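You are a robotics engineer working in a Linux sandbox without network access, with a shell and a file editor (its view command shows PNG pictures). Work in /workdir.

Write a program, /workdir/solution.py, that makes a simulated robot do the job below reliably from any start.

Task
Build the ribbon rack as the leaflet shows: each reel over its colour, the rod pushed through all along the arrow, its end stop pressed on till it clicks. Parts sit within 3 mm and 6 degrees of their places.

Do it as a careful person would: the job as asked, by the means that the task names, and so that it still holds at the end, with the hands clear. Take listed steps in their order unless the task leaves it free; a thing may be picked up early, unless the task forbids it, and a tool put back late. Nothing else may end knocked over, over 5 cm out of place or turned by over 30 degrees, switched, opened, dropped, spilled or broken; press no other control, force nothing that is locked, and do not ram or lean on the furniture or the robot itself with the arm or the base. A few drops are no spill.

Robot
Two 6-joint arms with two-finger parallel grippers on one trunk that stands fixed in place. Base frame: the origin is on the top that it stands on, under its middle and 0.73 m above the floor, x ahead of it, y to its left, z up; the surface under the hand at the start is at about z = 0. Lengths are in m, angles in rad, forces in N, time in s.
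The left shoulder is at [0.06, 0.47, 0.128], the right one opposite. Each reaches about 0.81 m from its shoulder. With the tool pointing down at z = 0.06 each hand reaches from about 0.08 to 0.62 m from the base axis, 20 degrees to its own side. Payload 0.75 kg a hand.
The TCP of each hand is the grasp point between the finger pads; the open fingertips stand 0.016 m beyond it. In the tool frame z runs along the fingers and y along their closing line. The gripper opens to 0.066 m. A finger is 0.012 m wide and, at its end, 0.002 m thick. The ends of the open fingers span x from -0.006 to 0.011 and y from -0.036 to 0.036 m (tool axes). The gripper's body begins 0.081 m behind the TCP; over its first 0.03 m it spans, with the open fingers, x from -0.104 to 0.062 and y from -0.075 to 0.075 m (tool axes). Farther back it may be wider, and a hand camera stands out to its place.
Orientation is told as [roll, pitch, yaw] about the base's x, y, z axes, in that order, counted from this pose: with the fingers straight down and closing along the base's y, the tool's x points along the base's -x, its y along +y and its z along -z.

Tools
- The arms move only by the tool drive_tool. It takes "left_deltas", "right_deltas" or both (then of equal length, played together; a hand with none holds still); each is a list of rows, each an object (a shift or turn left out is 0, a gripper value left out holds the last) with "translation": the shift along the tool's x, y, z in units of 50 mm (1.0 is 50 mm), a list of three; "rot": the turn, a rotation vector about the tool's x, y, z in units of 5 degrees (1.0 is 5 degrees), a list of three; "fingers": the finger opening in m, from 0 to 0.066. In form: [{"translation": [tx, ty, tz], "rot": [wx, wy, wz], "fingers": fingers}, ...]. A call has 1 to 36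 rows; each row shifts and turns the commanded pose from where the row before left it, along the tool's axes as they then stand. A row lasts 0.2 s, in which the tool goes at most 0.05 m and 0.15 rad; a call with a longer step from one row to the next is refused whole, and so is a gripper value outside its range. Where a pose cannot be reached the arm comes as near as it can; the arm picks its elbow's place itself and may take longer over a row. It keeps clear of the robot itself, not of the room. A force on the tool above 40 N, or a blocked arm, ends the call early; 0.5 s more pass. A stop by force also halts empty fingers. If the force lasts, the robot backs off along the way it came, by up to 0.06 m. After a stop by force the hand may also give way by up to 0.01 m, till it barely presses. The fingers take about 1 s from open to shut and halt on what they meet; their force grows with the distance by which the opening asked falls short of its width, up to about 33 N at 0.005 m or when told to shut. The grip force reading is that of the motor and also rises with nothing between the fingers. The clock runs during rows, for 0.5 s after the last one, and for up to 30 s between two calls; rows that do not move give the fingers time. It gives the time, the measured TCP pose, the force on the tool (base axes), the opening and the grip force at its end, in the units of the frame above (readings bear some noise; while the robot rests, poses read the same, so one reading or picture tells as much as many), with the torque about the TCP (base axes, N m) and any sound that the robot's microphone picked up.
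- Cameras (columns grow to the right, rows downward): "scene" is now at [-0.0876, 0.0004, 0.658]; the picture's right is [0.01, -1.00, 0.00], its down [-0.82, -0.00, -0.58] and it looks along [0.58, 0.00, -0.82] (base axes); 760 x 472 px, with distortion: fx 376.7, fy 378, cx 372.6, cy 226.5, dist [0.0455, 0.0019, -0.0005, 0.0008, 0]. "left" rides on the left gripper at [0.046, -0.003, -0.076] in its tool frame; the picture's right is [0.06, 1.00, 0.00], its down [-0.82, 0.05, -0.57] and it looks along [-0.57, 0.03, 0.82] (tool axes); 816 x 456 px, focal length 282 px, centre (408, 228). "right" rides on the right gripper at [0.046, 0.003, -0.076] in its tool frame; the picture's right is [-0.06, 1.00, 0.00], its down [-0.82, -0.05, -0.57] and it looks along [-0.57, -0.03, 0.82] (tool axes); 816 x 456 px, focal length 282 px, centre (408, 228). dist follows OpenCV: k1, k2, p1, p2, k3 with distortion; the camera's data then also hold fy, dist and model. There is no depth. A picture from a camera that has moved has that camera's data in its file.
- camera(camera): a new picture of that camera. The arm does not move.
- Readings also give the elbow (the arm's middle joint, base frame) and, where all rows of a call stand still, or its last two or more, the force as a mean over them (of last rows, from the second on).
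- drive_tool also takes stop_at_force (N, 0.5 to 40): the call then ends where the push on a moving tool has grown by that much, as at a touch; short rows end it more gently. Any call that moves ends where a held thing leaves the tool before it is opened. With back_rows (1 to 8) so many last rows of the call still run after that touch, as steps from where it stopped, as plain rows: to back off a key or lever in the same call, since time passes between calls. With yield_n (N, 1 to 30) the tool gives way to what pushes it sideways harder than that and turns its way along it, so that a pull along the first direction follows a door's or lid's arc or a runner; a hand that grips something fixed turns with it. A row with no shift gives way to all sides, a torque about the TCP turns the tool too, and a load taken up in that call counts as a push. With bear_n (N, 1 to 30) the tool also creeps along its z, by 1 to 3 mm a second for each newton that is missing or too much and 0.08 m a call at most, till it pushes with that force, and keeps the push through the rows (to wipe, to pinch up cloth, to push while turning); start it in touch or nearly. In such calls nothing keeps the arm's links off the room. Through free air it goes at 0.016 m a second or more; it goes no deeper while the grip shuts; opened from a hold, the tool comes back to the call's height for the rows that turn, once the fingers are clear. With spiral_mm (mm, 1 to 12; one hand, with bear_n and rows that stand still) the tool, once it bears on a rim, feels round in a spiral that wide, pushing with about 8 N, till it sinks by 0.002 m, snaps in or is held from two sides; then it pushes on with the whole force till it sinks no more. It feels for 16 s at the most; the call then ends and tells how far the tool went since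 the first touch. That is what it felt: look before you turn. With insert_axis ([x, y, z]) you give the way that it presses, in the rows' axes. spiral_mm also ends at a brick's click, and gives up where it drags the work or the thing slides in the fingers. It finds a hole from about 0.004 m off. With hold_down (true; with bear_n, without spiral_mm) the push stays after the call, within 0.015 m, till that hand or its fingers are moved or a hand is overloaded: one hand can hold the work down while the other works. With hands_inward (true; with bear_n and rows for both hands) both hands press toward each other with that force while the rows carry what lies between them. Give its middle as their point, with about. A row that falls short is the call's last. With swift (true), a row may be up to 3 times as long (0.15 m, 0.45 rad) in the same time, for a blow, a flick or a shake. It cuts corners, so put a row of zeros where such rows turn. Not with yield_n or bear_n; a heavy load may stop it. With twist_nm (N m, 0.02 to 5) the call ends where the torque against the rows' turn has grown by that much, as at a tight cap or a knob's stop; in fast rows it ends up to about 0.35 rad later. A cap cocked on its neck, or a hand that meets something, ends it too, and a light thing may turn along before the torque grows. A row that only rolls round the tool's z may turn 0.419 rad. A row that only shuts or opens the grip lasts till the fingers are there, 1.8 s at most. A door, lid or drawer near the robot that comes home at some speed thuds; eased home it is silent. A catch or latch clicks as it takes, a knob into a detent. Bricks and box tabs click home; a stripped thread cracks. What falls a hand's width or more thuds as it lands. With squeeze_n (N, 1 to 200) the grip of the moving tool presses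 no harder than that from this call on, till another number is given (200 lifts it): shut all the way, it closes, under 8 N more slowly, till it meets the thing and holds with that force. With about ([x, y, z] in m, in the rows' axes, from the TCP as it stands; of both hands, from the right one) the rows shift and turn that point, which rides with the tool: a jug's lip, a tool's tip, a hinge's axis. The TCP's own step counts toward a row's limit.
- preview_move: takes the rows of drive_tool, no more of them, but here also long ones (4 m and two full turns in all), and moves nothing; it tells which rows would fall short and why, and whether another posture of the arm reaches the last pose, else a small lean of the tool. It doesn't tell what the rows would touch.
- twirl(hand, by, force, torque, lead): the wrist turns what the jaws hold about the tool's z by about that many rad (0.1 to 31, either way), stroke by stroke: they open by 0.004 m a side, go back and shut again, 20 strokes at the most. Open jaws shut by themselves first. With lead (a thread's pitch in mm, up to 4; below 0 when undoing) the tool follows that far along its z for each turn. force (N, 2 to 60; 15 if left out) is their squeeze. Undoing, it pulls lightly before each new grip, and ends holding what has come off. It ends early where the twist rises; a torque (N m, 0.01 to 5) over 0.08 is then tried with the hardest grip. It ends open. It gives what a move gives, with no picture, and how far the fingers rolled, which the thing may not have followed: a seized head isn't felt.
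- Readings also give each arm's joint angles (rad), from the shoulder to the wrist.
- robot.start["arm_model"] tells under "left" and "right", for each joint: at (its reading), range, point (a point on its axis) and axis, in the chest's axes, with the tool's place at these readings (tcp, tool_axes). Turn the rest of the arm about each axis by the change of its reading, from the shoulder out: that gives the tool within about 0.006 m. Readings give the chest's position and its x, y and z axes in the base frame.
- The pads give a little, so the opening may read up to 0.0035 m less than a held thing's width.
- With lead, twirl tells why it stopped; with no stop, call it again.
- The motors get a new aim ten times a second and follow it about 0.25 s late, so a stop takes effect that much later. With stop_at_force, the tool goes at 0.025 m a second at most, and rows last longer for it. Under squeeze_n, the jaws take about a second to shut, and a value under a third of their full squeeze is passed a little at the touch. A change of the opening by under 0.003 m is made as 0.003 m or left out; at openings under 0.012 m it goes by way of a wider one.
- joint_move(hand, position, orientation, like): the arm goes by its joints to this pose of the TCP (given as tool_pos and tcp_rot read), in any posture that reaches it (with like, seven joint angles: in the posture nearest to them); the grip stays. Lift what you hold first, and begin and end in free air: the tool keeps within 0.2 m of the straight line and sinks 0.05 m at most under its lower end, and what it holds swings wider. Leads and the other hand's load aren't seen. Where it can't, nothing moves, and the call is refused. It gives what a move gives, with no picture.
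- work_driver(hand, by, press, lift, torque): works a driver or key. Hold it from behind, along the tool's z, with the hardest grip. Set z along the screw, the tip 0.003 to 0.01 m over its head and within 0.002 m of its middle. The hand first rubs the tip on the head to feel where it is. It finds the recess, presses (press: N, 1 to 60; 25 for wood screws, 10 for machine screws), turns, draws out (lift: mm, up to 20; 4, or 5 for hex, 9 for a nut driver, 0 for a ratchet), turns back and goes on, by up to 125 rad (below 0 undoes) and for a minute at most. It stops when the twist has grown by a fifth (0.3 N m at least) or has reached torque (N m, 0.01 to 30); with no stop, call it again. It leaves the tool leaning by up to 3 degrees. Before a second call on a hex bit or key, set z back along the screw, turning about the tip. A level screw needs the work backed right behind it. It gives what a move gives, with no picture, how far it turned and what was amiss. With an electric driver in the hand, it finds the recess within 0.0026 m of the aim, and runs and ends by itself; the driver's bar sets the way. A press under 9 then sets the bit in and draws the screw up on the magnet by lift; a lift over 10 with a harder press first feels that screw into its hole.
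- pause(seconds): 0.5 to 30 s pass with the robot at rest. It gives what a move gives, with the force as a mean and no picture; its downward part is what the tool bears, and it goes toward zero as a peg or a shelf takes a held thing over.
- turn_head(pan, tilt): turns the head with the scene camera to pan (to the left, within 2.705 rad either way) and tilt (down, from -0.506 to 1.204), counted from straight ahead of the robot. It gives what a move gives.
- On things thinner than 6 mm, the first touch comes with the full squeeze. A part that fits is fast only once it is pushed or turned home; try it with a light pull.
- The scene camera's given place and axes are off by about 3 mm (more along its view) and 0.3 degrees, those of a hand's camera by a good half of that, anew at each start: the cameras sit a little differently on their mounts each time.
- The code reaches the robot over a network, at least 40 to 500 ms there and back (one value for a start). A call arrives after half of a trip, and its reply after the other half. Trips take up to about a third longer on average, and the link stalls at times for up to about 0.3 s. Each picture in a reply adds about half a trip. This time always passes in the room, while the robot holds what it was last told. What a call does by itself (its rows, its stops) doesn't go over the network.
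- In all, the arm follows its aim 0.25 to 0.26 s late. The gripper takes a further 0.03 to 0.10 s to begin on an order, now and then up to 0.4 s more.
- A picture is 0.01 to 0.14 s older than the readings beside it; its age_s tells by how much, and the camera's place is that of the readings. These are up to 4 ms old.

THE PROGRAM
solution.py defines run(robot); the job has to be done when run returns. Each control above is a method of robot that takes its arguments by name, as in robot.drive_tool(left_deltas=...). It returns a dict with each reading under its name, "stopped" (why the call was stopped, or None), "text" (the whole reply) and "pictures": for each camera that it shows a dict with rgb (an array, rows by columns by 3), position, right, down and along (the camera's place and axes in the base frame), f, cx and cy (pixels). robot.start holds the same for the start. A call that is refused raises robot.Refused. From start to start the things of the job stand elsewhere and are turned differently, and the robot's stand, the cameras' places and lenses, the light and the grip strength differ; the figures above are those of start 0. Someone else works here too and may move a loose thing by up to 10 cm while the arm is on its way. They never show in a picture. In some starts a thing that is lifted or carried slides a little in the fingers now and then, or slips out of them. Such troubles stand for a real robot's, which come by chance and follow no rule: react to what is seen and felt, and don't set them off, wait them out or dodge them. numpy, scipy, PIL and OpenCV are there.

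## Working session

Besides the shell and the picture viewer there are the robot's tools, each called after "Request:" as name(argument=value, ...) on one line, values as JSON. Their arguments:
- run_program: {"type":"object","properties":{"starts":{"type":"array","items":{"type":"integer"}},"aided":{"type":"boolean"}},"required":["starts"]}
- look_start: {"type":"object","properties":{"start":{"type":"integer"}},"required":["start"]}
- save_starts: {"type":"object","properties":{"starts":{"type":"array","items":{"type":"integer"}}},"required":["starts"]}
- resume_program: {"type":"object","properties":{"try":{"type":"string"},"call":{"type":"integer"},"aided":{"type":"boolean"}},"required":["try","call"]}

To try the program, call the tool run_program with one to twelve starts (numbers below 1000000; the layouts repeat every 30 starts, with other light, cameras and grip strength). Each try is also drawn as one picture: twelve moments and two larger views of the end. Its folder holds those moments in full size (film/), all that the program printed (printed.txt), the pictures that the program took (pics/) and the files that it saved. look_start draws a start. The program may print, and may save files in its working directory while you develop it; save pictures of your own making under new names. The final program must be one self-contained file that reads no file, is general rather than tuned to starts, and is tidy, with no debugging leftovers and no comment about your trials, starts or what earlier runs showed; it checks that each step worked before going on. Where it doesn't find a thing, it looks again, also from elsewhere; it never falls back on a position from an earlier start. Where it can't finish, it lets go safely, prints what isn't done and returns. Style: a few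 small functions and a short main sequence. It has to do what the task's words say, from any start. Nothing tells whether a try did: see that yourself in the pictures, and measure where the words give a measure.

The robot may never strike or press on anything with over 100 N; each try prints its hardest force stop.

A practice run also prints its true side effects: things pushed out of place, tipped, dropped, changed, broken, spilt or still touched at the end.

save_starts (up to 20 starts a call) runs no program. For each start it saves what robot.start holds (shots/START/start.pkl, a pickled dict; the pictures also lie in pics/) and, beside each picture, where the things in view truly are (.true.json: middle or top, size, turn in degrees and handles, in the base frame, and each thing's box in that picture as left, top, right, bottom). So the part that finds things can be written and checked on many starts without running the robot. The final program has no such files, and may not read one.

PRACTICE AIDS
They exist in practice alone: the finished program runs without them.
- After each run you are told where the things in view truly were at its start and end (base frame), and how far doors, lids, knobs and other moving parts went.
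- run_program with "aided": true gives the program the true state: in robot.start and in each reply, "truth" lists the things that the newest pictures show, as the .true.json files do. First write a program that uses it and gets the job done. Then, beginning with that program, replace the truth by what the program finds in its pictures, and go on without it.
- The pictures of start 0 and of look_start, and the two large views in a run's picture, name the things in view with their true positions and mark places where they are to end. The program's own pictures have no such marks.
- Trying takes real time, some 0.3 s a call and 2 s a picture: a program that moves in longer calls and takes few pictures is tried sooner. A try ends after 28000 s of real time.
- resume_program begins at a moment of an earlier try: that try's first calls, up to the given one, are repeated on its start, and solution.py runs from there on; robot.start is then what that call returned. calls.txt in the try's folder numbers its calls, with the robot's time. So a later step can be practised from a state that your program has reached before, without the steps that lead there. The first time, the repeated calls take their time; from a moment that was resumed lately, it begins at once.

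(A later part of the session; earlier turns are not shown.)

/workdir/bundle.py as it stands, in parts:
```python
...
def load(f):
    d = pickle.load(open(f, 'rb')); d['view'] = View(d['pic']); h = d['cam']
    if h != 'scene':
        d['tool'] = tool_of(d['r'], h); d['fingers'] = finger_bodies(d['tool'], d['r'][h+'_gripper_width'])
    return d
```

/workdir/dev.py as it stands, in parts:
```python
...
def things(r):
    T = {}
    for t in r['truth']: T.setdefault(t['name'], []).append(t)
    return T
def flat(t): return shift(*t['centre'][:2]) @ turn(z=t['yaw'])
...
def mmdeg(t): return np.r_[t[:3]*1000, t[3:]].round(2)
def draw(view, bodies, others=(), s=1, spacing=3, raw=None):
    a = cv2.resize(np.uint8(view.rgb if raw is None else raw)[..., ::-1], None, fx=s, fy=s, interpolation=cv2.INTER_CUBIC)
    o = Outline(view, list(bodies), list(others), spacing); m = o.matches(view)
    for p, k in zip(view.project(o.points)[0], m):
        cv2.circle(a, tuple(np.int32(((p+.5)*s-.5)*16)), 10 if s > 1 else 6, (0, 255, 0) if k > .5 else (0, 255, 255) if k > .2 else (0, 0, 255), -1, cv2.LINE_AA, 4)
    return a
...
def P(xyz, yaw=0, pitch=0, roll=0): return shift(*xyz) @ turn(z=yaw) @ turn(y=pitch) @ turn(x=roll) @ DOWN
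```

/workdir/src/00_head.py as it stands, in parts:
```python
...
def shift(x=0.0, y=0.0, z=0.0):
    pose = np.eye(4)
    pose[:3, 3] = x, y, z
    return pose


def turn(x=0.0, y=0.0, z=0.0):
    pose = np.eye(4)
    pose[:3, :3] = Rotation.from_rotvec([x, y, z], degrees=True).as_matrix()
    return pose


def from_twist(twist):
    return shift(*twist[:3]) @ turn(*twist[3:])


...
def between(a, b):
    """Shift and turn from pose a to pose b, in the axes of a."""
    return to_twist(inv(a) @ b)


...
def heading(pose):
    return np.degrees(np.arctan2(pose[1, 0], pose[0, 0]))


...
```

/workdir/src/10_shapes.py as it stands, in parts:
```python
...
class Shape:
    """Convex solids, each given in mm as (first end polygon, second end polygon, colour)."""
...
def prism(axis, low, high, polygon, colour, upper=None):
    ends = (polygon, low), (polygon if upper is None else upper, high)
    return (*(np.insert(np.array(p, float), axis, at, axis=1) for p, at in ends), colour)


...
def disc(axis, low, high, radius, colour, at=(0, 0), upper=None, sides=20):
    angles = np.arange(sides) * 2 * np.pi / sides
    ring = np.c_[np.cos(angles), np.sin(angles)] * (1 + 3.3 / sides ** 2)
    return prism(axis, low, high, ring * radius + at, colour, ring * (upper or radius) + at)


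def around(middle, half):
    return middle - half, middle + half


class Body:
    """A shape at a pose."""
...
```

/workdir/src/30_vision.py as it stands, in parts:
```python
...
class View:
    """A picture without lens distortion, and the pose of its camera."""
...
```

View /workdir/v/a.png

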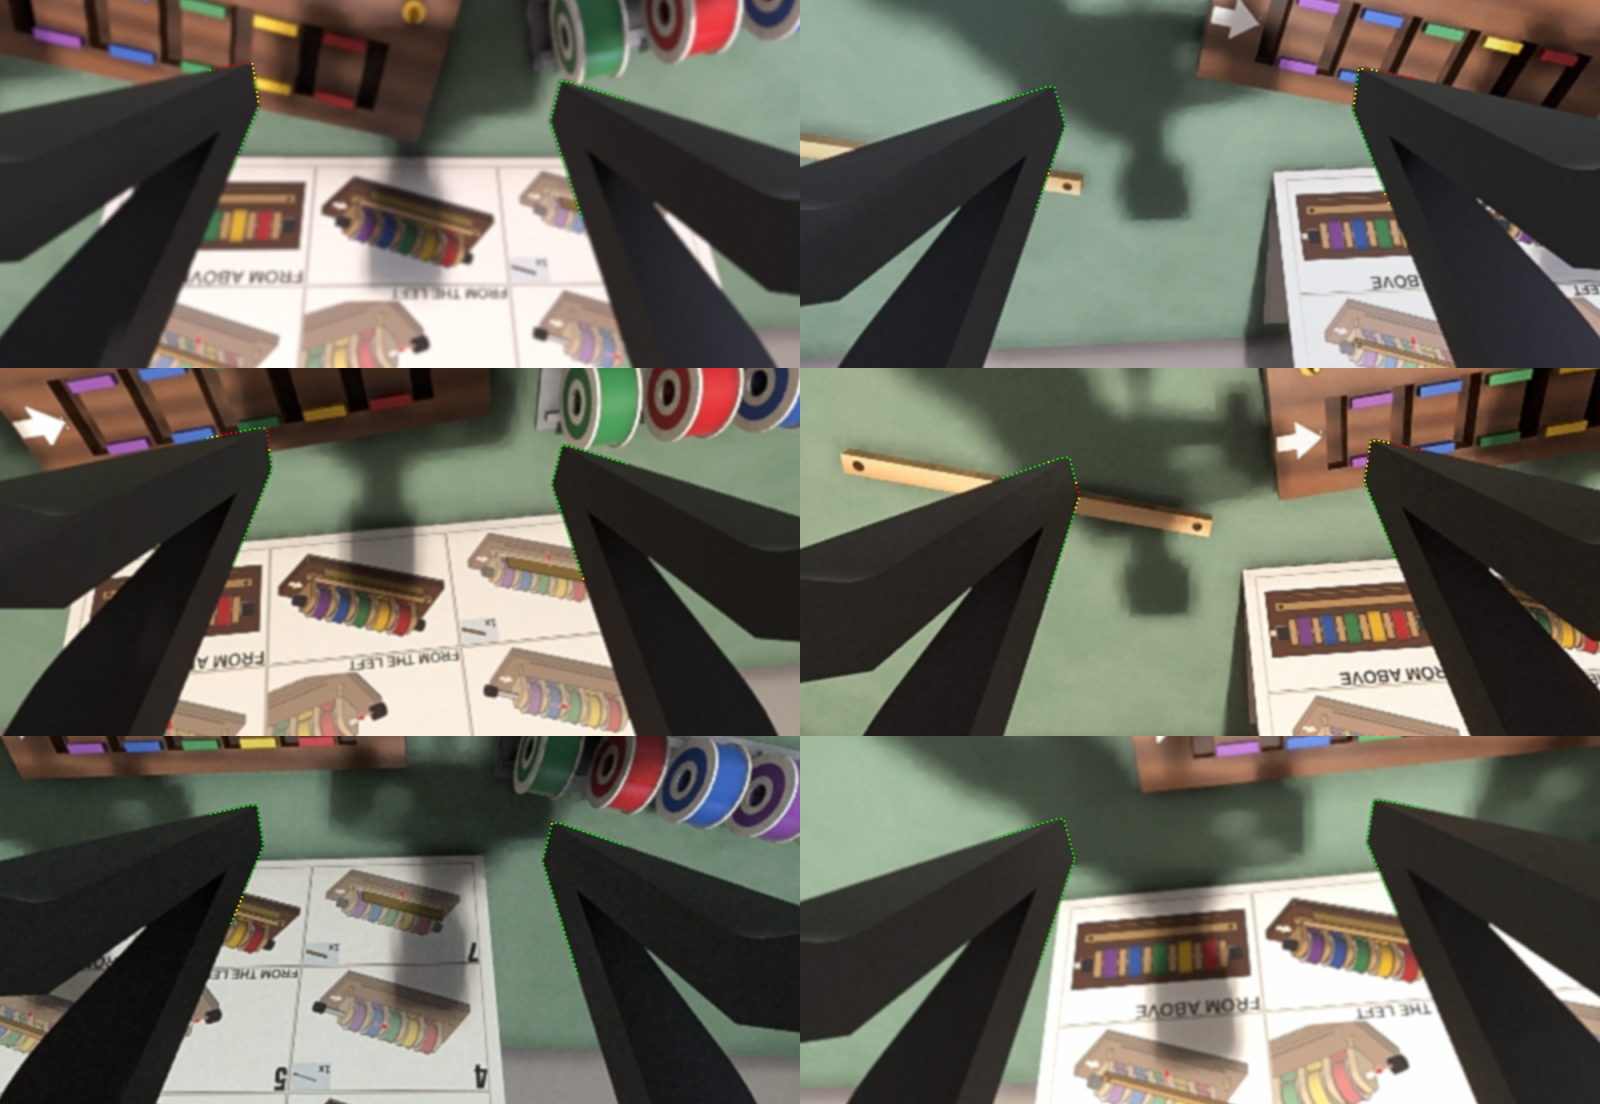

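```bash
cd /workdir; ls src runs; cat solution.py | head -30; python - <<'E'
import pickle,json
st=pickle.load(open('shots/25/start.pkl','rb'))
print(st.keys()); print(st['arm_model']['left']); print({k:v for k,v in st['pictures']['left'].items() if k!='rgb'}); print({k:v for k,v in st['pictures']['scene'].items() if k!='rgb'})
E
```

```text
runs:
003_start12
004_start0
005_start13
006_start25
007_start25
008_start25
009_start25
010_start25
011_start25

src:
00_head.py
10_shapes.py
20_models.py
30_vision.py
40_arm.py
import sys; sys.path.insert(0,'/workdir')
from dev import *
def run(robot):
    st = dict(robot.start); L, R = Arm(robot, 'left', st), Arm(robot, 'right', st)
    T = things(robot.start); c = lambda n, i=0: np.array(T[n][i]['centre'])
    for a, y in ((L, .3), (R, -.3)):
        g = P([.3, y, .22])
        st.update(robot.joint_move(hand=a.side, position=[.3, y, .22], orientation=[0, 0, 0])); a.aim = g
    n = 0
    def views(a, name, centre, yaw0, lst):
        nonlocal n
        for d, yw, pit in lst:
            g = P(centre + apply(turn(z=yaw0), d), yaw0+yw, pit)
            up = a.aim.copy(); up[2, 3] = max(up[2, 3], .12); up2 = g.copy(); up2[2, 3] = max(g[2, 3], .12)
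            if min(a.room(g), a.room(up2)) < 0: print('skip', name, d); continue
            a.command(up, up2, g); st.update(robot.pause(seconds=1)); snap(robot, st, a.side, '%s%02d' % (name, n)); n += 1
    views(L, 'div', c('divider', 5), T['divider'][0]['yaw']+90, [([.02, .1, .12], 0, 0), ([.01, 0, .07], 0, 0), ([-.04, 0, .06], 0, -25), ([0, -.045, .02], 90, -25), ([0, -.04, .06], 90, 0), ([0, -.03, .07], 50, 0), ([.0, .2, .07], 0, 0)])
    views(L, 'reel', c('green ribbon reel'), T['green ribbon reel'][0]['yaw'], [([.03, .1, .12], 0, 0), ([.01, 0, .07], 0, 0), ([-.03, 0.05, .06], 0, -20), ([0, -.045, .03], 90, -15), ([0, -.04, .06], 90, 0), ([0, -.03, .07], 50, 0)])
    views(L, 'scale', c('brass inch scale'), T['brass inch scale'][0]['yaw']+90, [([.02, 0, .1], 0, 0), ([-.03, 0, .06], 0, -25), ([0, .02, .06], -90, 0), ([0, .03, .08], -50, 0)])
    L.command(shift(z=.05) @ L.aim, P([.3, .3, .22]))
    views(R, 'rod', c('reel rod'), T['reel rod'][0]['yaw'], [([.05, 0, .13], 0, 0), ([.02, .07, .05], 0, 0), ([.02, -.07, .06], 0, 0), ([.06, 0, .04], 0, 0), ([.05, 0, .04], 90, 0), ([.05, -0.02, .04], 90, -25), ([.0, .1, .04], 90, 0), ([.05, 0, .04], -90, 0), ([0, 0, .06], -90, 0)])
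    views(R, 'bar', c('guide bar'), T['guide bar'][0]['yaw'], [([.03, 0, .12], -90, 0), ([.0, .02, .05], 0, 0), ([.12, 0, .04], 0, 0), ([-.1, 0, .04], 0, 0), ([0, -.03, .1], -90, 0)])
    R.command(shift(z=.05) @ R.aim, P([.3, -.3, .22]))
    snap(robot, st, 'scene', 'scene')
dict_keys(['stopped', 'text', 'time', 'left_tool_pos', 'left_tcp_rot', 'left_contact_force', 'left_torque', 'left_gripper_width', 'left_finger_force', 'left_joint angles', 'left_elbow', 'right_tool_pos', 'right_tcp_rot', 'right_contact_force', 'right_torque', 'right_gripper_width', 'right_finger_force', 'right_joint angles', 'right_elbow', 'chest position', 'chest axes', 'head pan, tilt', 'pictures', 'arm_model'])
{'at': [0.93375, 0.41923, 0.0, 1.02817, 0.0, 1.71147, 0.92764], 'range': [[-3.05433, 3.05433], [-1.81514, 1.22173], [0.0, 0.0], [0.03491, 3.10669], [-3.05433, 3.05433], [-1.8326, 2.19911], [-3.05433, 3.05433]], 'point': [[0.06, 0.47, -0.048], [0.06, 0.47, 0.0], [0.06, 0.47, 0.0], [0.165, 0.3281, 0.2498], [0.283, 0.1685, 0.2744], [0.3421, 0.0888, 0.2867], [0.341, 0.0902, 0.182]], 'axis': [[0.0, 0.0, -1.0], [0.8039, 0.5948, 0.0], [0.0, 0.0, 0.0], [0.8039, 0.5948, 0.0], [-0.5902, 0.7978, -0.123], [0.8039, 0.5948, 0.0001], [0.0103, -0.014, 0.9998]], 'slides': [False, False, False, False, False, False, False], 'tcp': [0.3401, 0.0916, 0.087], 'tool_axes': [[-0.9999, 0.0053, 0.0096], [0.0054, 0.9999, 0.014], [-0.0095, 0.014, -0.9999]]}
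{'position': array([0.2944, 0.0881, 0.2932]), 'right': array([-0.0555,  0.9984,  0.0135]), 'down': array([0.8231, 0.0381, 0.5667]), 'along': array([ 0.5652,  0.0426, -0.8239]), 'f': 281.9, 'cx': 408.0, 'cy': 228.0, 'age_s': 0.036}
{'position': array([-0.1014,  0.0042,  0.6443]), 'right': array([ 0.0719, -0.9974,  0.    ]), 'down': array([-0.9153, -0.066 , -0.3974]), 'along': array([ 0.3964,  0.0286, -0.9176]), 'f': 294.2, 'cx': 372.6, 'cy': 226.5, 'fy': 295.2, 'dist': array([ 0.0455,  0.0019, -0.0005,  0.0008,  0.    ]), 'model': 'radial', 'age_s': 0.027}
```

```bash
cd /workdir; cat > src/20_models.py <<'E'


# ---------------------------------------------------------------- the things, in mm and RGB

TABLE, WALNUT, HOLLOW, BEECH = (115, 145, 120), (122, 86, 70), (36, 24, 18), (205, 165, 120)
WHITE, BRASS, STEEL, GREY, BLACK = (205, 198, 192), (205, 160, 60), (205, 207, 212), (130, 130, 138), (48, 48, 50)
RIBBONS = {'purple': (140, 85, 160), 'blue': (70, 100, 170), 'green': (75, 140, 88),
           'yellow': (230, 185, 60), 'red': (190, 58, 62)}
UNKNOWN = (np.nan,) * 3

DECK, ROW, PITCH, GROOVE, PEGS = 18, 18, 40, -48, ((-115, -28), (115, -28))
SLOTS = [PITCH * (i - 2.5) for i in range(6)]
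CRADLES = {colour: PITCH * (2 - i) for i, colour in enumerate(RIBBONS)}


def base_shape():
    """x runs along the base to the arrow's end, y from the scale's groove to the reels."""
    face = DECK - 1, DECK + 0.02
    solids = [box((-139.5, 139.5), (-57.8, 57.8), (2, DECK), WALNUT), box((-102.2, 102.2), around(GROOVE, 1.85), face, HOLLOW),
              box((125.6, 138), around(ROW, 4.9), face, WHITE),
              prism(2, *face, [(125.6, ROW - 12), (125.6, ROW + 12), (110.2, ROW)], WHITE)]
    solids += [box(around(x, 6.2), around(ROW, 23.3), face, HOLLOW) for x in SLOTS]
    solids += [box(around(x, 11.9), around(ROW + side, 2.9), (DECK, DECK + 5.7), RIBBONS[colour])
               for colour, x in CRADLES.items() for side in (-19, 19)]
    for at in PEGS:
        solids += [disc(2, DECK, DECK + 4, 6.4, BRASS, at, sides=12), disc(2, DECK, DECK + 18, 2.75, BRASS, at, sides=8)]
    return Shape(solids)


def divider_shape():
    corner = [(9 + 14 * np.cos(a), 47 + 14 * np.sin(a)) for a in np.linspace(0, np.pi / 2, 5)]
    return Shape([prism(0, -6, 6, [(-23, 0), (23, 0)] + corner + [(-y, z) for y, z in corner[::-1]], BEECH)])


def reel_shape(colour):
    return Shape([disc(0, -12, -10.4, 29, WHITE, sides=32), disc(0, 10.4, 12, 29, WHITE, sides=32),
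                  disc(0, -11, 11, 26.8, colour, sides=32), disc(0, -12.02, 12.02, 22, colour),
                  disc(0, -12.04, 12.04, 13, WHITE), disc(0, -12.06, 12.06, 7.5, np.multiply(colour, 0.5), sides=12)])


def finger_shape(side, tip, root, back, colour):
    """A tapering finger; tip and root are given as (least x, greatest x, thickness, z)."""
    ends = [[(x0, -back * side), (x1, -back * side), (x1, y * side), (x0, y * side)] for x0, x1, y, _ in (tip, root)]
    return prism(2, tip[3], root[3], ends[0], colour, ends[1])


BASE, DIVIDER = base_shape(), divider_shape()
REELS = {name: reel_shape(colour) for name, colour in RIBBONS.items()}
ROD = Shape([disc(0, -125.5, -103.5, 10.8, BLACK), disc(0, -103.5, 118, 4.8, STEEL, sides=16),
             disc(0, 118, 125.5, 4.8, STEEL, upper=1.8, sides=16)])
STOP = Shape([disc(0, -11, 9, 10.8, BLACK), disc(0, 9, 11, 10.8, BLACK, upper=8.5), disc(0, -11.02, 0, 5.2, (5, 5, 5))])
BAR = Shape([box((-125, 125), (-7, 7), (0, 10), BEECH)] + [disc(2, 1, 10.02, 3.5, HOLLOW, (x, 0), sides=12) for x, _ in PEGS])
SCALE = Shape([box((-101.6, 101.6), (-1.45, 1.45), (0, 30), (225, 180, 70))])
DIVIDER_TRAY = Shape([box((-130, 130), (-32.2, 32.2), (0, 12.5), GREY)])
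REEL_TRAY = Shape([box((-135, 135), (-30, 30), (0, 4.5), GREY)])
ROD_TRAY = Shape([box((-125, 126), (-66, 18), (0, 4.5), (150, 148, 155))])
SCALE_TRAY = Shape([box((-60, 60), (-16, 16), (0, 12), GREY)])
FINGERTIPS = {side: Shape([finger_shape(side, (-1.85, 8, 1.85, 15.7), (-7.9, 17, 11, -20.3), 0, BLACK)]) for side in (-1, 1)}
FINGER_ROOTS = {side: Shape([finger_shape(side, (-10, 19, 13, -18), (-14, 27, 19, -45), 1, UNKNOWN),
                             box((-14, 32), (-side, 24 * side), (-64, -45), UNKNOWN)]) for side in (-1, 1)}
FINGER_MASKS = {side: Shape([finger_shape(side, (-3, 9.2, 2.8, 17), (-9.5, 18.5, 12.5, -20), 0.6, UNKNOWN)]) for side in (-1, 1)}


def finger_bodies(tool, opening, kinds=(FINGER_MASKS, FINGER_ROOTS)):
    return [Body('finger', shapes[side], tool @ shift(y=side * opening / 2)) for shapes in kinds for side in (-1, 1)]
E
cat > src/40_arm.py <<'E'


# ---------------------------------------------------------------- the arms

DOWN = turn(y=180)
JOINT_LIMITS = np.array([(-170, 170), (-88, 78), (14, 163), (-170, 170), (12, 123), (-171, 171)])
JOINT_SETS = [np.flatnonzero([n >> k & 1 for k in range(6)]) for n in range(1, 64)]


class Trouble(Exception):
    """A step did not work out."""


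class Arm:
    """One arm as its motors read it: kinematics, the pose last commanded (aim) and the lag of its joints."""

    def __init__(self, robot, side):
        self.robot, self.side, self.sign = robot, side, 1 if side == 'left' else -1
        model = robot.start['arm_model'][side]
        points = np.array([model['point'][i] for i in (1, 3, 5)] + [model['tcp']])
        self.shoulder = points[0] + robot.start['chest position']
        self.links = norm(np.diff(points, axis=0), axis=1)
        self.take(robot.start)
        self.aim = self.reading
        self.play = np.array([0.4, 1.2, 1.0, 0.4, 0.55, 0.4])
        sag = np.array([0, 0.8, 0.3, 0, 0, 0])
        self.lag = {1: sag - self.play / 2, -1: sag + self.play / 2}
        self.way = np.ones(6)

    def take(self, reply):
        self.reply, self.opening = reply, reply[self.side + '_gripper_width']
        self.force = np.array(reply[self.side + '_contact_force'])
        self.reading = shift(*reply[self.side + '_tool_pos'])
        self.reading[:3, :3] = Rotation.from_euler('xyz', reply[self.side + '_tcp_rot']).as_matrix() @ DOWN[:3, :3]

    @property
    def joints(self):
        return self.inverse(self.reading)

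    def forward(self, q):
        upper, fore, hand = self.links
        return (shift(*self.shoulder) @ turn(z=q[0]) @ turn(y=q[1]) @ shift(z=upper) @ turn(y=q[2]) @ shift(z=fore)
                @ turn(z=q[3]) @ turn(y=q[4]) @ turn(z=q[5]) @ shift(z=hand))

    def inverse(self, pose):
        upper, fore, hand = self.links
        x, y, z = wrist = pose[:3, 3] - hand * pose[:3, 2] - self.shoulder
        elbow = np.arccos(np.clip((wrist @ wrist - upper ** 2 - fore ** 2) / (2 * upper * fore), -1, 1))
        lean = np.arctan2(np.hypot(x, y), z) - np.arctan2(fore * np.sin(elbow), upper + fore * np.cos(elbow))
        q = np.degrees([np.arctan2(y, x), lean, elbow])
        rest = inv(turn(z=q[0]) @ turn(y=q[1] + q[2])) @ pose
        return np.r_[q, Rotation.from_matrix(rest[:3, :3]).as_euler('ZYZ', degrees=True)]

    def room(self, pose):
        """Degrees left to the nearest end of a joint; below zero the pose is out of reach."""
        q = self.inverse(pose)
        return min((q - JOINT_LIMITS[:, 0]).min(), (JOINT_LIMITS[:, 1] - q).min())

    def rows(self, aims):
        steps = [between(a, b) for a, b in zip([self.aim] + aims, aims)]
        return [{'translation': (s[:3] / 0.05).tolist(), 'rot': (s[3:] / 5).tolist()} for s in steps]

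    def play_out(self, aims, **options):
        """Commands these poses, one a row."""
        for first in range(0, len(aims), 36):
            part = aims[first:first + 36]
            self.take(self.robot.drive_tool(**{self.side + '_deltas': self.rows(part)}, **options))
            self.aim = part[-1]
            if self.reply['stopped'] or 'out of reach' in self.reply['text']:
                self.aim = self.reading
                raise Trouble(f"the {self.side} arm was stopped: {self.reply['stopped'] or 'out of reach'}")

    def line(self, start, goal, pace):
        """Poses on a straight line; the tool turns the way round that the joints allow."""
        first, last = self.inverse(start), self.inverse(goal)
        swing = max(norm(between(start, goal)[3:]), abs(last[5] - first[5]) + abs(last[0] - first[0]))
        count = int(max(norm(goal[:3, 3] - start[:3, 3]) / pace, swing / 5.5)) + 1
        poses = []
        for part in np.arange(1, count + 1) / count:
            pose = self.forward(first + part * (last - first))
            pose[:3, 3] = start[:3, 3] + part * (goal[:3, 3] - start[:3, 3])
            poses.append(pose)
        return poses

    def travel(self, goals, pace):
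        """Goes through free air along straight lines, each joint aimed ahead by its lag."""
        poses = [self.reading]
        for goal in goals:
            if self.room(goal) < -6:
                raise Trouble(f'the {self.side} arm cannot reach {goal[:3, 3].round(3)}')
            poses += self.line(poses[-1], goal, pace)
        path = np.array([self.inverse(pose) for pose in poses])
        lag, aims = path[0] - self.inverse(self.aim), []
        for before, q in zip(path, path[1:]):
            wanted = np.where(q > before, self.lag[1], self.lag[-1])
            lag += np.clip(wanted - lag, *np.outer((-1, 1), np.minimum(8 * abs(q - before), 1)))
            aims.append(self.forward(q - lag))
        self.play_out(aims)
        self.note_lag(path[max(len(path) - 3, 0)], abs(path[-1] - path[-2]) > 0.1)

    def note_lag(self, before, valid=True):
        moved, lag = self.joints - before, self.joints - self.inverse(self.aim)
        for j in np.flatnonzero((abs(moved) > 0.1) & valid):
            way = int(np.sign(moved[j]))
            self.way[j], self.lag[way][j], self.lag[-way][j] = way, lag[j], lag[j] + way * self.play[j]

    def step_joints(self, step):
        """Turns single joints by small angles, taking up the play that friction gives them."""
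        aim, now = self.inverse(self.aim), self.joints
        for j in np.flatnonzero(step):
            aim[j] = now[j] + step[j] - self.lag[int(np.sign(step[j]))][j]
        self.play_out(self.line(self.aim, self.forward(aim), 0.012))
        moved, lag = self.joints - now, self.joints - aim
        for j in np.flatnonzero(step):
            way = int(np.sign(step[j]))
            if abs(moved[j]) <= 0.1:
                self.lag[way][j] = lag[j]
            elif way != self.way[j]:
                self.play[j] = np.clip(way * (self.lag[-way][j] - lag[j]), 0.15, 2)
        self.note_lag(now)

    def rates(self, about):
        q = self.joints
        here = self.forward(q) @ about
        return np.array([between(here, self.forward(q + 0.01 * unit) @ about) for unit in np.eye(6)]).T / 0.01

    def home_in(self, goal, about, within, tries):
        """Brings the reading to the goal with as few joints as will do; the misses count in a frame on the tool."""
        for attempt in range(tries + 1):
            miss = between(self.reading @ about, goal @ about) / within
            if abs(miss).max() < 1 or attempt == tries:
                return attempt, abs(miss).max()
            rates, choices = self.rates(about) / np.array(within)[:, None], []
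            for joints in JOINT_SETS:
                used = rates[:, joints]
                step = np.zeros(6)
                step[joints] = np.linalg.solve(used.T @ used + 0.1 * np.eye(len(joints)), used.T @ miss)
                scatter = (np.where(step * self.way < 0, 0.05 + 0.1 * self.play, 0.05) + [0, 0, 0, 0.15, 0.15, 0.15]) * (step != 0)
                choices.append((np.sum(np.square(miss - rates @ step)) + np.sum(np.square(rates * scatter)), step))
            self.step_joints(min(choices, key=lambda choice: choice[0])[1])

    def grip(self, opening, **options):
        self.take(self.robot.drive_tool(**{self.side + '_deltas': [{'fingers': opening}]}, **options))
E
cat > src/50_hand.py <<'E'


# ---------------------------------------------------------------- the hands, steered by their cameras

FIRST_LOOK, NEXT_LOOK = (6 * MM,) * 3 + (3,) * 3, (1.5 * MM,) * 3 + (0.7,) * 3


class Hand(Arm):
    """An arm that knows from its pictures how far its tool truly lies from where it is read."""

    def __init__(self, robot, side, world):
        super().__init__(robot, side)
        self.world, self.load, self.hold = world, None, None
        self.offset, self.skew = np.zeros(3), np.eye(3)
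        self.mount = inv(self.reading) @ View(robot.start['pictures'][side]).pose
        self.eye = self.mount

    @property
    def pose(self):
        pose = shift(*self.reading[:3, 3] + self.offset)
        pose[:3, :3] = self.skew @ self.reading[:3, :3]
        return pose

    def as_read(self, pose):
        read = shift(*pose[:3, 3] - self.offset)
        read[:3, :3] = self.skew.T @ pose[:3, :3]
        return read

    def move(self, *goals, pace=0.03):
        self.travel([self.as_read(goal) for goal in goals], pace)

    def settle(self, goal, within, about=np.eye(4), tries=8):
        return self.home_in(self.as_read(goal), about, np.array(within), tries)

    def picture(self):
        view = View(self.robot.camera(camera=self.side)['pictures'][self.side])
        self.reading = view.pose @ inv(self.mount)
        return self.place_view(view)

    def place_view(self, view):
        view.pose = self.pose @ self.eye
        if self.load:
            self.load.pose = self.pose @ self.hold
        return view

    def clutter(self, bodies):
        """What may hide these bodies or lie behind them."""
        middle = self.pose[:3, 3]
        near = [b for b in self.world if b not in bodies and norm(b.pose[:3, 3] - middle) < 0.25 + b.shape.radius]
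        return near + finger_bodies(self.pose, self.opening)

    def calibrate(self):
        """Finds from the open fingertips how the camera sits on the hand."""
        view = self.picture()
        tips = finger_bodies(self.pose, self.opening, [FINGERTIPS])
        share, _, twist = fit(view, tips, finger_bodies(self.pose, self.opening, [FINGER_ROOTS]), view.pose, (2 * MM,) * 3 + (0.2,) * 3)
        if share > 0.4:
            self.eye = self.eye @ inv(from_twist(twist))
        return share

    def sight(self, view, bodies, slack, least=0.35):
        """Corrects the tool's pose by bodies whose place is taken as known."""
        hidden = [Body(b.name, b.shape, b.pose) for b in bodies]
        share, count, twist = fit(view, hidden, self.clutter(bodies), self.pose, slack, wide=slack[0] > 2 * MM)
        note('sight', self.side, bodies[0].name, share, count, twist)
        if share < least or count < 40:
            return False
        pose = self.pose @ inv(from_twist(twist))
        self.offset, self.skew = pose[:3, 3] - self.reading[:3, 3], pose[:3, :3] @ self.reading[:3, :3].T
        self.place_view(view)
        return True

    def measure(self, view, body, slack, least=0.3):
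        """Corrects a body's pose; the slack counts in the body's own axes."""
        before = body.pose
        share, count, twist = fit(view, [body], self.clutter([body]), body.pose, slack, wide=max(slack[:3]) > 2 * MM)
        note('measure', self.side, body.name, share, count, twist)
        if share < least:
            body.pose = before
        if body is self.load:
            self.hold = inv(self.pose) @ body.pose
        return share >= least
E
cat >> dev.py <<'E'
def note(*a):
    out=[]
    for x in a:
        if isinstance(x, np.ndarray) and x.shape == (6,): out.append('['+' '.join('%.1f' % v for v in mmdeg(x))+']')
        elif isinstance(x, (float, np.floating)): out.append('%.2f' % x)
        else: out.append(str(x))
    print(*out)
COUNT=[0]
def shot(hand, view, name, bodies=None, s=1):
    bodies = bodies or [b for b in hand.world if norm(b.pose[:3,3]-hand.pose[:3,3])<.2+b.shape.radius]
    cv2.imwrite('d%03d_%s.png' % (COUNT[0], name), draw(view, bodies, hand.clutter(bodies), s=s)); COUNT[0]+=1
def true_world(start):
    T = things(start); W = {}
    W['base'] = Body('base', BASE, flat(T['rack base'][0]))
    c = np.array([t['centre'] for t in T['divider']]); m = c.mean(0); d = c[-1]-c[0]; yaw = np.degrees(np.arctan2(d[1], d[0]))
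    W['divider tray'] = Body('divider tray', DIVIDER_TRAY, shift(*m[:2]) @ turn(z=yaw))
    for i in range(6): W['divider%d' % i] = Body('divider%d' % i, DIVIDER, W['divider tray'].pose @ shift((2.5-i)*.044, 0, .006))
    c = {k: np.array(T[k+' ribbon reel'][0]['centre']) for k in RIBBONS}; yaw = T['red ribbon reel'][0]['yaw']-90
    W['reel tray'] = Body('reel tray', REEL_TRAY, shift(*np.mean(list(c.values()), 0)[:2]) @ turn(z=yaw))
    for k in RIBBONS: W[k] = Body(k, REELS[k], shift(*c[k]) @ turn(z=yaw))
    t = T['reel rod'][0]; W['rod tray'] = Body('rod tray', ROD_TRAY, flat(t) @ turn(z=90)); W['rod'] = Body('rod', ROD, W['rod tray'].pose @ shift(z=.025))
    W['stop'] = Body('stop', STOP, W['rod tray'].pose @ shift(0, -.051, .016))
    W['bar'] = Body('bar', BAR, flat(T['guide bar'][0]))
    W['scale tray'] = Body('scale tray', SCALE_TRAY, flat(T['brass inch scale'][0])); W['scale'] = Body('scale', SCALE, W['scale tray'].pose @ shift(z=.004))
    return W
E
cat > solution.py <<'E'
import sys; sys.path.insert(0,'/workdir')
from dev import *
def run(robot):
    W = true_world(robot.start); world = list(W.values())
    L, R = Hand(robot, 'left', world), Hand(robot, 'right', world)
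    for a, y in ((L, .3), (R, -.3)):
        a.take(robot.joint_move(hand=a.side, position=[.3, y, .2], orientation=[0, 0, 0])); a.aim = P([.3, y, .2])
        print('cal', a.calibrate(), mmdeg(between(a.mount, a.eye)))
    base = W['base']
    for i, slot in ((0, 2), (1, 1), (2, 0)):
        d = W['divider%d' % i]; group = [W['divider tray']] + [W['divider%d' % k] for k in range(i, 6)]
        G = shift(z=.042) @ turn(z=90) @ DOWN
        L.grip(.04)
        L.move(shift(z=.13-L.pose[2,3]) @ L.pose, d.pose @ shift(z=.08) @ G)
        v = L.picture(); L.sight(v, group, FIRST_LOOK); shot(L, v, 'hover')
        L.move(d.pose @ shift(z=.05) @ G)
        v = L.picture(); L.sight(v, group, NEXT_LOOK); L.measure(v, d, [.001,.001,.0003,1,1,1]); shot(L, v, 'hover2')
        L.grip(.028)
        print(L.settle(d.pose @ shift(z=.045) @ G, [.002,.001,.003,1,1,1]))
        L.move(d.pose @ G, pace=.012); print('miss', mmdeg(between(d.pose @ G, L.pose)))
        print(L.settle(d.pose @ G, [.002,.0007,.002,.7,1,.7]))
        v = L.picture(); L.sight(v, group, NEXT_LOOK); shot(L, v, 'at')
        L.grip(0); print('grip', L.opening, L.reply['left_finger_force'], L.force)
        L.load, L.hold = d, inv(L.pose) @ d.pose; print('hold', mmdeg(between(inv(G), L.hold)))
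        L.move(shift(z=.02) @ L.pose, pace=.005); print('lift', L.force)
        L.move(shift(z=.07) @ L.pose)
        seat = base.pose @ shift(SLOTS[slot]*MM, ROW*MM, DECK*MM)
        L.move(seat @ shift(z=.07) @ inv(L.hold), seat @ shift(z=.03) @ inv(L.hold))
        v = L.picture(); L.sight(v, [base], FIRST_LOOK); L.measure(v, d, [.001,.002,.002,2,1,1]); shot(L, v, 'over')
        for h in (.012, .003):
            L.move(seat @ shift(z=h) @ inv(L.hold), pace=.008)
            v = L.picture(); L.sight(v, [base], NEXT_LOOK); L.measure(v, d, [.001,.001,.001,1,1,1])
            print('miss', mmdeg(between(seat @ shift(z=h), d.pose)), 'hold', mmdeg(between(inv(G), L.hold)))
            print(L.settle(seat @ shift(z=h) @ inv(L.hold), [.0004,.0004,.0015,.7,.7,.5], L.hold))
        v = L.picture(); L.sight(v, [base], NEXT_LOOK); shot(L, v, 'near', s=2); print('miss', mmdeg(between(seat, d.pose)))
        for k in range(8):
            L.play_out([shift(z=-.002*j) @ L.aim for j in (1, 2)])
            print(k, mmdeg(between(seat, L.pose @ L.hold)), L.force, L.reply['text'].split('\n')[0][:100] if 'sound' not in L.reply['text'] else L.reply['text'])
            if L.force[2] > 22: break
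        v = L.picture(); L.sight(v, [base], NEXT_LOOK); L.measure(v, d, [.001,.001,.001,1,1,1]); shot(L, v, 'in', s=2); print('miss', mmdeg(between(seat, d.pose)))
        if between(seat, d.pose)[2] > -.005:
            L.play_out([shift(z=.004*j) @ L.aim for j in (1, 2, 3)])
            r = robot.drive_tool(left_deltas=[{}], bear_n=12, spiral_mm=3); L.take(r); print(r['text'])
            print(mmdeg(between(seat, L.pose @ L.hold)))
            v = L.picture(); L.sight(v, [base], NEXT_LOOK); L.measure(v, d, [.001,.001,.001,1,1,1]); shot(L, v, 'sp', s=2); print('miss', mmdeg(between(seat, d.pose)))
            L.aim = L.reading
        L.grip(.026); L.load = None
        L.move(shift(z=.08) @ L.pose, pace=.015)
E
```

```text
(no output)
```

Request:
run_program(starts=[25], aided=true)

```text
start 25: the program crashed; ended at 22 s after 15 calls; force stops 0; side effects: rr divider5 is still touched; picture: runs/012_start25/film.png
truly, at the start (base frame, m): rack base middle [0.383, -0.038, 0.021], turned -105.0 degrees; divider middle [0.207, 0.35, 0.037], turned -118.0 degrees; divider middle [0.186, 0.311, 0.037], turned -118.0 degrees; divider middle [0.166, 0.272, 0.037], turned -118.0 degrees; divider middle [0.145, 0.233, 0.037], turned -118.0 degrees; divider middle [0.124, 0.195, 0.037], turned -118.0 degrees; divider middle [0.104, 0.156, 0.037], turned -118.0 degrees; red ribbon reel middle [0.33, 0.229, 0.034], turned 2.0 degrees; yellow ribbon reel middle [0.325, 0.394, 0.034], turned 2.0 degrees; green ribbon reel middle [0.332, 0.174, 0.034], turned 2.0 degrees; blue ribbon reel middle [0.328, 0.284, 0.034], turned 2.0 degrees; purple ribbon reel middle [0.327, 0.339, 0.034], turned 2.0 degrees; reel rod middle [0.258, -0.401, 0.025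], turned -1.0 degrees; guide bar middle [0.458, -0.476, 0.005], turned 26.0 degrees; brass inch scale middle [0.231, -0.007, 0.019], turned -64.0 degrees; black end stop middle [0.309, -0.4, 0.016], turned 179.0 degrees
truly, at the end (base frame, m): rack base middle [0.383, -0.038, 0.021], turned -105.0 degrees; divider middle [0.207, 0.35, 0.037], turned -118.0 degrees; divider middle [0.186, 0.311, 0.037], turned -118.0 degrees; divider middle [0.166, 0.272, 0.037], turned -118.0 degrees; divider middle [0.145, 0.233, 0.037], turned -118.0 degrees; divider middle [0.124, 0.195, 0.037], turned -118.0 degrees; divider middle [0.105, 0.155, 0.127], turned -119.0 degrees; red ribbon reel middle [0.33, 0.229, 0.034], turned 2.0 degrees; blue ribbon reel middle [0.328, 0.284, 0.034], turned 2.0 degrees; purple ribbon reel middle [0.327, 0.339, 0.034], turned 2.0 degrees; reel rod middle [0.258, -0.401, 0.025], turned -1.0 degrees; guide bar middle [0.458, -0.476, 0.005], turned 26.0 degrees; brass inch scale middle [0.231, -0.007, 0.019], turned -64.0 degrees; black end stop middle [0.309, -0.4, 0.016], turned 179.0 degrees; slotted holder middle [0.155, 0.253, 0.007], turned -118.0 degrees; rod rest middle [0.282, -0.4, 0.013], turned -91.0 degrees
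cal 0.784237834426539 [ 1.29 -1.04  3.42 -0.01  0.01 -0.03]
cal 0.7486190865834176 [ 0.94  2.37 -0.58 -0.03  0.09  0.25]
sight left divider tray 0.63 556 [5.5 -10.2 -1.2 3.1 -0.2 -0.2]
sight left divider tray 0.47 396 [-0.6 0.3 -0.3 0.1 -0.1 -0.3]
measure left divider0 0.65 90 [-0.2 0.1 -0.0 -0.0 0.1 -0.2]
(0, np.float64(0.7773605540922814))
miss [ 1.44  0.02  0.96 -0.09  0.24  0.05]
(0, np.float64(0.7203499755300763))
sight left divider tray 0.46 398 [-0.5 0.1 0.1 -0.2 -0.4 -0.3]
grip 0.0111 21.9 [ 0.5 -2.1  5.3]
hold [-0.39  2.74  1.85  0.52  0.1   0.63]
lift [ 0.1 -0.4 -6.3]
Traceback (most recent call last):
  File "solution.py", line 28, in run
    L.move(seat @ shift(z=.07) @ inv(L.hold), seat @ shift(z=.03) @ inv(L.hold))
    ~~~~~~^^^^^^^^^^^^^^^^^^^^^^^^^^^^^^^^^^^^^^^^^^^^^^^^^^^^^^^^^^^^^^^^^^^^^^
  File "/workdir/src/50_hand.py", line 30, in move
    self.travel([self.as_read(goal) for goal in goals], pace)
    ~~~~~~~~~~~^^^^^^^^^^^^^^^^^^^^^^^^^^^^^^^^^^^^^^^^^^^^^^
  File "/workdir/src/40_arm.py", line 90, in travel
    raise Trouble(f'the {self.side} arm cannot reach {goal[:3, 3].round(3)}')
dev.Trouble: the left arm cannot reach [ 0.395 -0.03   0.129]
```

```bash
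cd /workdir; cat > t12.py <<'E'
from dev import *
class Rb: pass
for s in range(30):
    st=pickle.load(open(f'shots/{s}/start.pkl','rb')); rb=Rb(); rb.start=st
    tr=json.load(open(glob.glob(f'shots/{s}/pics/*scene.true.json')[0]))
    tr=tr if isinstance(tr,list) else tr.get('things',tr)
    T=things({'truth':tr}); base=flat(T['rack base'][0]); rev=heading(base)>0
    if rev: base=base@turn(z=180)
    out=[]
    for side in ('left','right'):
        A=Arm(rb,side); row=[]
        for x in (-100,-60,-20,0,20,60,100):
            seat=base@shift(x*MM,(-1 if rev else 1)*ROW*MM,0.002)
            best=[min(A.room(seat@shift(z=h)@shift(z=.042)@turn(z=90)@turn(y=p)@DOWN) for h in (0,.075)) for p in (0,-20,-35)]
            row.append('/'.join('%d'%max(b,0) for b in best))
        out.append(' '.join('%8s'%r for r in row))
    print('%2d'%s, base[:2,3].round(2), '%4d'%heading(base), out[0][:45], '|', out[1][18:])
E
python t12.py
```

```text
 0 [0.36 0.  ] -104 31/35/23 26/35/27 13/30/32  1/27/31  0/24/28  |  0/11/18  7/22/22 21/26/27 31/34/34 38/41/40
 1 [ 0.37 -0.04]  -83 28/33/34 13/26/27  0/10/19   0/0/12    0/0/0  | 14/29/32 23/32/34 27/35/32 32/37/27 37/33/23
 2 [ 0.32 -0.  ]  -86 40/41/39 34/38/39 27/31/32 20/28/29  7/23/25  | 10/26/28 21/30/32 26/33/35 33/39/36 39/37/32
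 3 [ 0.39 -0.06] -118  0/24/22  0/18/27   0/2/23   0/0/20   0/0/17  | 17/23/22 26/27/26 30/31/30 37/38/37 44/45/43
 4 [ 0.4  -0.06]  -75 24/28/29  0/18/20    0/0/0    0/0/0    0/0/0  | 10/30/29 18/32/27 24/35/24 29/35/20 32/32/16
 5 [ 0.39 -0.  ] -114 17/34/17  4/30/21  0/26/25  0/24/28  0/21/28  |    0/0/0   0/9/16 12/22/21 28/30/29 36/38/36
 6 [ 0.34 -0.06]  -96 25/33/36  8/27/30  0/16/23   0/0/18   0/0/11  | 27/32/33 31/36/36 34/39/39 40/40/37 46/36/33
 7 [ 0.39 -0.04]  -79 26/31/32  4/23/24   0/0/15    0/0/0    0/0/0  |  4/28/32 15/31/31 23/33/28 29/37/24 33/33/20
 8 [ 0.37 -0.04]  -84 29/35/36 18/28/29  0/16/21   0/0/16    0/0/2  | 10/28/31 21/31/34 26/34/34 32/38/29 37/34/25
 9 [ 0.39 -0.06] -102  5/29/30  0/23/28   0/4/21   0/0/17    0/0/9  | 14/26/27 24/30/31 28/33/34 35/40/40 41/39/37
10 [0.34 0.01] -113 30/33/16 26/36/20 19/33/25 11/31/27  0/28/30  |   0/4/11 12/20/19 24/25/24 33/33/31 40/40/38
11 [ 0.41 -0.04]  -96 14/30/32  0/24/28   0/9/22   0/0/18    0/0/9  |  0/20/24  3/25/27 17/29/31 29/35/37 35/40/34
12 [ 0.38 -0.04]  -79 31/35/35 23/27/28  0/14/19   0/0/12    0/0/0  | 25/33/34 28/36/31 31/39/29 36/34/25 40/31/20
13 [ 0.36 -0.01]  -80 35/39/39 28/33/33 13/25/26  0/20/22   0/5/17  |  0/25/29 10/29/32 20/32/34 28/37/29 33/35/24
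14 [ 0.28 -0.06]  -75 37/36/34 29/29/26 14/18/17    0/1/6    0/0/0  | 39/38/33 42/36/31 44/34/29 47/30/25 45/27/21
15 [ 0.33 -0.01]  -69 40/41/38 33/34/32 25/26/24 14/21/19   0/7/13  | 13/30/31 21/33/28 25/35/26 30/35/21 34/32/17
16 [ 0.35 -0.06] -104 16/31/30  0/25/30  0/14/23   0/0/20   0/0/16  | 26/30/30 30/34/34 34/37/37 40/43/42 46/39/39
17 [ 0.36 -0.06]  -83 27/32/33 10/25/26   0/4/17    0/0/5    0/0/0  | 24/32/35 27/35/33 30/38/31 35/35/26 40/32/22
18 [ 0.38 -0.07]  -91 15/29/31  0/21/24   0/0/15    0/0/0    0/0/0  | 25/32/34 28/35/37 32/38/35 37/37/31 42/33/27
19 [ 0.39 -0.02]  -97 25/35/29 10/29/33  0/22/27  0/14/23   0/0/19  |  0/15/21  0/23/25 14/27/29 28/34/35 34/40/36
20 [0.39 0.01]  -89 32/39/32 25/33/35  7/27/29  0/23/26  0/15/22  |   0/6/19  0/19/24  0/24/27 23/31/34 30/37/34
21 [ 0.34 -0.05]  -89 28/35/36 16/28/30  0/17/22   0/1/18    0/0/7  | 26/33/34 30/36/37 33/39/37 39/38/33 44/34/29
22 [ 0.37 -0.05]  -89 26/33/35 10/26/28  0/13/21   0/0/16    0/0/1  | 19/30/32 26/33/35 29/36/36 35/38/32 40/34/28
23 [0.34 0.01]  -94 37/37/30 31/38/35 24/32/34 16/29/31  2/25/27  |  0/19/22  8/24/26 21/28/30 30/35/36 37/42/38
24 [ 0.28 -0.03]  -94 37/41/37 31/36/37 22/29/31 11/25/27  0/21/23  | 29/33/33 32/36/36 36/40/39 42/41/41 47/37/37
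25 [ 0.38 -0.04] -105 15/32/26  0/26/31  0/19/26   0/9/23   0/0/19  |  6/22/23 20/27/27 26/31/31 34/38/38 40/42/41
26 [ 0.4  -0.05]  -96  7/28/32  0/21/26   0/0/19   0/0/13    0/0/0  |  3/25/27 17/28/31 25/32/34 32/38/36 37/38/32
27 [ 0.35 -0.  ]  -84 37/41/39 30/35/36 20/28/29  7/24/25  0/18/21  |  0/23/26  8/27/30 19/30/33 29/36/33 34/37/29
28 [ 0.37 -0.04]  -83 29/35/36 19/28/29  0/16/21   0/0/16    0/0/2  |  8/28/31 19/31/34 25/34/33 31/38/28 36/34/24
29 [ 0.36 -0.06]  -88 25/32/33  4/24/26   0/4/18    0/0/9    0/0/0  | 25/33/35 29/36/36 32/39/34 37/37/30 42/33/26
```

```bash
cd /workdir; sed -i 's/G = shift(z=.042) @ turn(z=90) @ DOWN/G = shift(z=.042) @ turn(z=90) @ turn(y=-22) @ DOWN/' solution.py
```

```text
(no output)
```

Request:
run_program(starts=[25], aided=true)

```text
start 25: the program ran to its end; ended at 200 s after 144 calls; force stops 0; side effects: none; picture: runs/013_start25/film.png
truly, at the start (base frame, m): rack base middle [0.383, -0.038, 0.021], turned -105.0 degrees; divider middle [0.207, 0.35, 0.037], turned -118.0 degrees; divider middle [0.186, 0.311, 0.037], turned -118.0 degrees; divider middle [0.166, 0.272, 0.037], turned -118.0 degrees; divider middle [0.145, 0.233, 0.037], turned -118.0 degrees; divider middle [0.124, 0.195, 0.037], turned -118.0 degrees; divider middle [0.104, 0.156, 0.037], turned -118.0 degrees; red ribbon reel middle [0.33, 0.229, 0.034], turned 2.0 degrees; yellow ribbon reel middle [0.325, 0.394, 0.034], turned 2.0 degrees; green ribbon reel middle [0.332, 0.174, 0.034], turned 2.0 degrees; blue ribbon reel middle [0.328, 0.284, 0.034], turned 2.0 degrees; purple ribbon reel middle [0.327, 0.339, 0.034], turned 2.0 degrees; reel rod middle [0.258, -0.401, 0.025], turned -1.0 degrees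; guide bar middle [0.458, -0.476, 0.005], turned 26.0 degrees; brass inch scale middle [0.231, -0.007, 0.019], turned -64.0 degrees; black end stop middle [0.309, -0.4, 0.016], turned 179.0 degrees
truly, at the end (base frame, m): rack base middle [0.383, -0.038, 0.021], turned -105.0 degrees; divider middle [0.207, 0.352, 0.037], turned -119.0 degrees; divider middle [0.186, 0.313, 0.037], turned -119.0 degrees; divider middle [0.165, 0.275, 0.037], turned -119.0 degrees; divider middle [0.436, 0.049, 0.053], turned -105.0 degrees; divider middle [0.413, 0.016, 0.046], turned -105.0 degrees; divider middle [0.402, -0.023, 0.046], turned -105.0 degrees; red ribbon reel middle [0.33, 0.229, 0.034], turned 2.0 degrees; yellow ribbon reel middle [0.325, 0.394, 0.034], turned 2.0 degrees; green ribbon reel middle [0.332, 0.174, 0.034], turned 2.0 degrees; blue ribbon reel middle [0.328, 0.284, 0.034], turned 2.0 degrees; purple ribbon reel middle [0.327, 0.339, 0.034], turned 2.0 degrees; reel rod middle [0.258, -0.401, 0.025], turned -1.0 degrees; guide bar middle [0.458, -0.476, 0.005], turned 26.0 degrees; brass inch scale middle [0.231, -0.007, 0.019], turned -64.0 degrees; black end stop middle [0.309, -0.4, 0.016], turned 179.0 degrees
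1.6 0.2]
measure left divider2 0.86 89 [-0.6 0.2 -0.7 0.4 0.5 -0.3]
sight left base 0.71 449 [-0.0 0.3 -0.1 -0.1 -0.0 -0.1]
measure left divider2 0.86 88 [0.0 0.1 -0.2 -0.1 -0.0 -0.1]
miss [-0.78  1.9   0.13  0.21 -0.32 -0.15] hold [-0.17  0.28  1.7   0.19 -0.27  0.08]
(8, np.float64(2.070763654542169))
sight left base 0.66 414 [0.1 -0.3 0.1 -0.0 -0.1 -0.0]
measure left divider2 0.79 90 [0.1 0.0 0.2 0.1 -0.1 -0.0]
miss [ 1.52 -1.46 -2.32 -0.08 -0.26 -0.31] hold [-0.07  0.29  1.86  0.33 -0.33  0.04]
(6, np.float64(0.7806633388675969))
sight left base 0.65 385 [-0.0 0.0 -0.4 -0.0 0.1 0.0]
miss [0.22 1.02 1.73 0.62 0.01 0.17]
0 [ 1.02  1.58  2.39  0.87 -0.19  0.31] [ 0.  -0.8 -2.4] time: 166.9
1 [ 2.11  3.81  3.2   1.49 -0.5   0.04] [ 3.9 -4.9  1.1] time: 168.1
2 [ 1.82  4.24  0.8   1.68 -0.65  0.19] [ 3.6 -5.1  1.6] time: 169.3
3 [ 2.06  5.06  0.81  1.91 -0.8   0.11] [1.8 0.2 2.5] time: 170.6
4 [ 2.17  6.41 -0.29  2.2  -0.95  0.15] [0.9 0.2 7.3] time: 171.8
5 [ 2.25  7.56 -0.98  2.49 -0.99  0.22] [ 1.3 -0.9  7.7] time: 173.0
6 [ 2.56  7.99 -1.17  2.71 -1.1   0.05] [-0.9  1.  12. ] time: 174.3
7 [ 2.5   8.79 -1.86  3.   -1.09  0.03] [-3.6  5.2 16.3] time: 175.5
sight left base 0.67 383 [0.4 0.3 0.6 0.1 -0.1 -0.0]
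measure left divider2 0.80 71 [-0.5 -0.4 0.6 -0.1 1.1 -0.2]
miss [ 2.14  9.16 -0.79  2.87  0.04 -0.09]
time: 195.4
left_tool_pos: [0.4334, 0.0439, 0.0602]
left_tcp_rot: [-0.052, -0.41, -0.246]
left_contact_force: [-5.1, 5.7, 12.7]
left_mean force: [-4.03, 5.11, 10.94]
left_torque: [0.31, -0.04, 0.06]
left_gripper_width: 0.0111
left_finger_force: 22.1
left_joint angles: [0.925, 0.583, 0.0, 1.337, -0.274, 0.883, 0.806]
left_elbow: [0.1889, 0.298, 0.3461]
right_tool_pos: [0.2989, -0.3007, 0.1957]
right_tcp_rot: [-0.007, 0.014, 0.003]
right_contact_force: [-0.1, 0.0, 0.3]
right_mean force: [0.03, 0.03, -0.02]
right_torque: [-0.03, -0.01, -0.01]
right_gripper_width: 0.0659
right_finger_force: 0.1
right_joint angles: [0.614, -0.201, 0.0, 1.901, 0.002, 1.457, 0.611]
right_elbow: [0.0588, -0.471, 0.434]
left joints allow a turn about the tool's z of: [3.84, -2.269]
the left tool went since the first touch: [0.006, -0.0018, -0.003]
chest position: [0.0, -0.0002, 0.1279]
chest axes: [[1.0, 0.0, 0.0002], [0.0, 1.0, 0.0], [-0.0002, 0.0, 1.0]]
head pan, tilt: [0.072, 1.162]
[ 2.   13.1  -3.72  1.18  0.78 -0.09]
sight left base 0.68 343 [-0.4 -0.1 0.1 0.2 0.0 0.0]
measure left divider2 0.73 73 [0.1 -1.0 0.0 0.5 -0.5 0.1]
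miss [ 1.91 12.49 -3.89  1.67  0.5   0.12]
```

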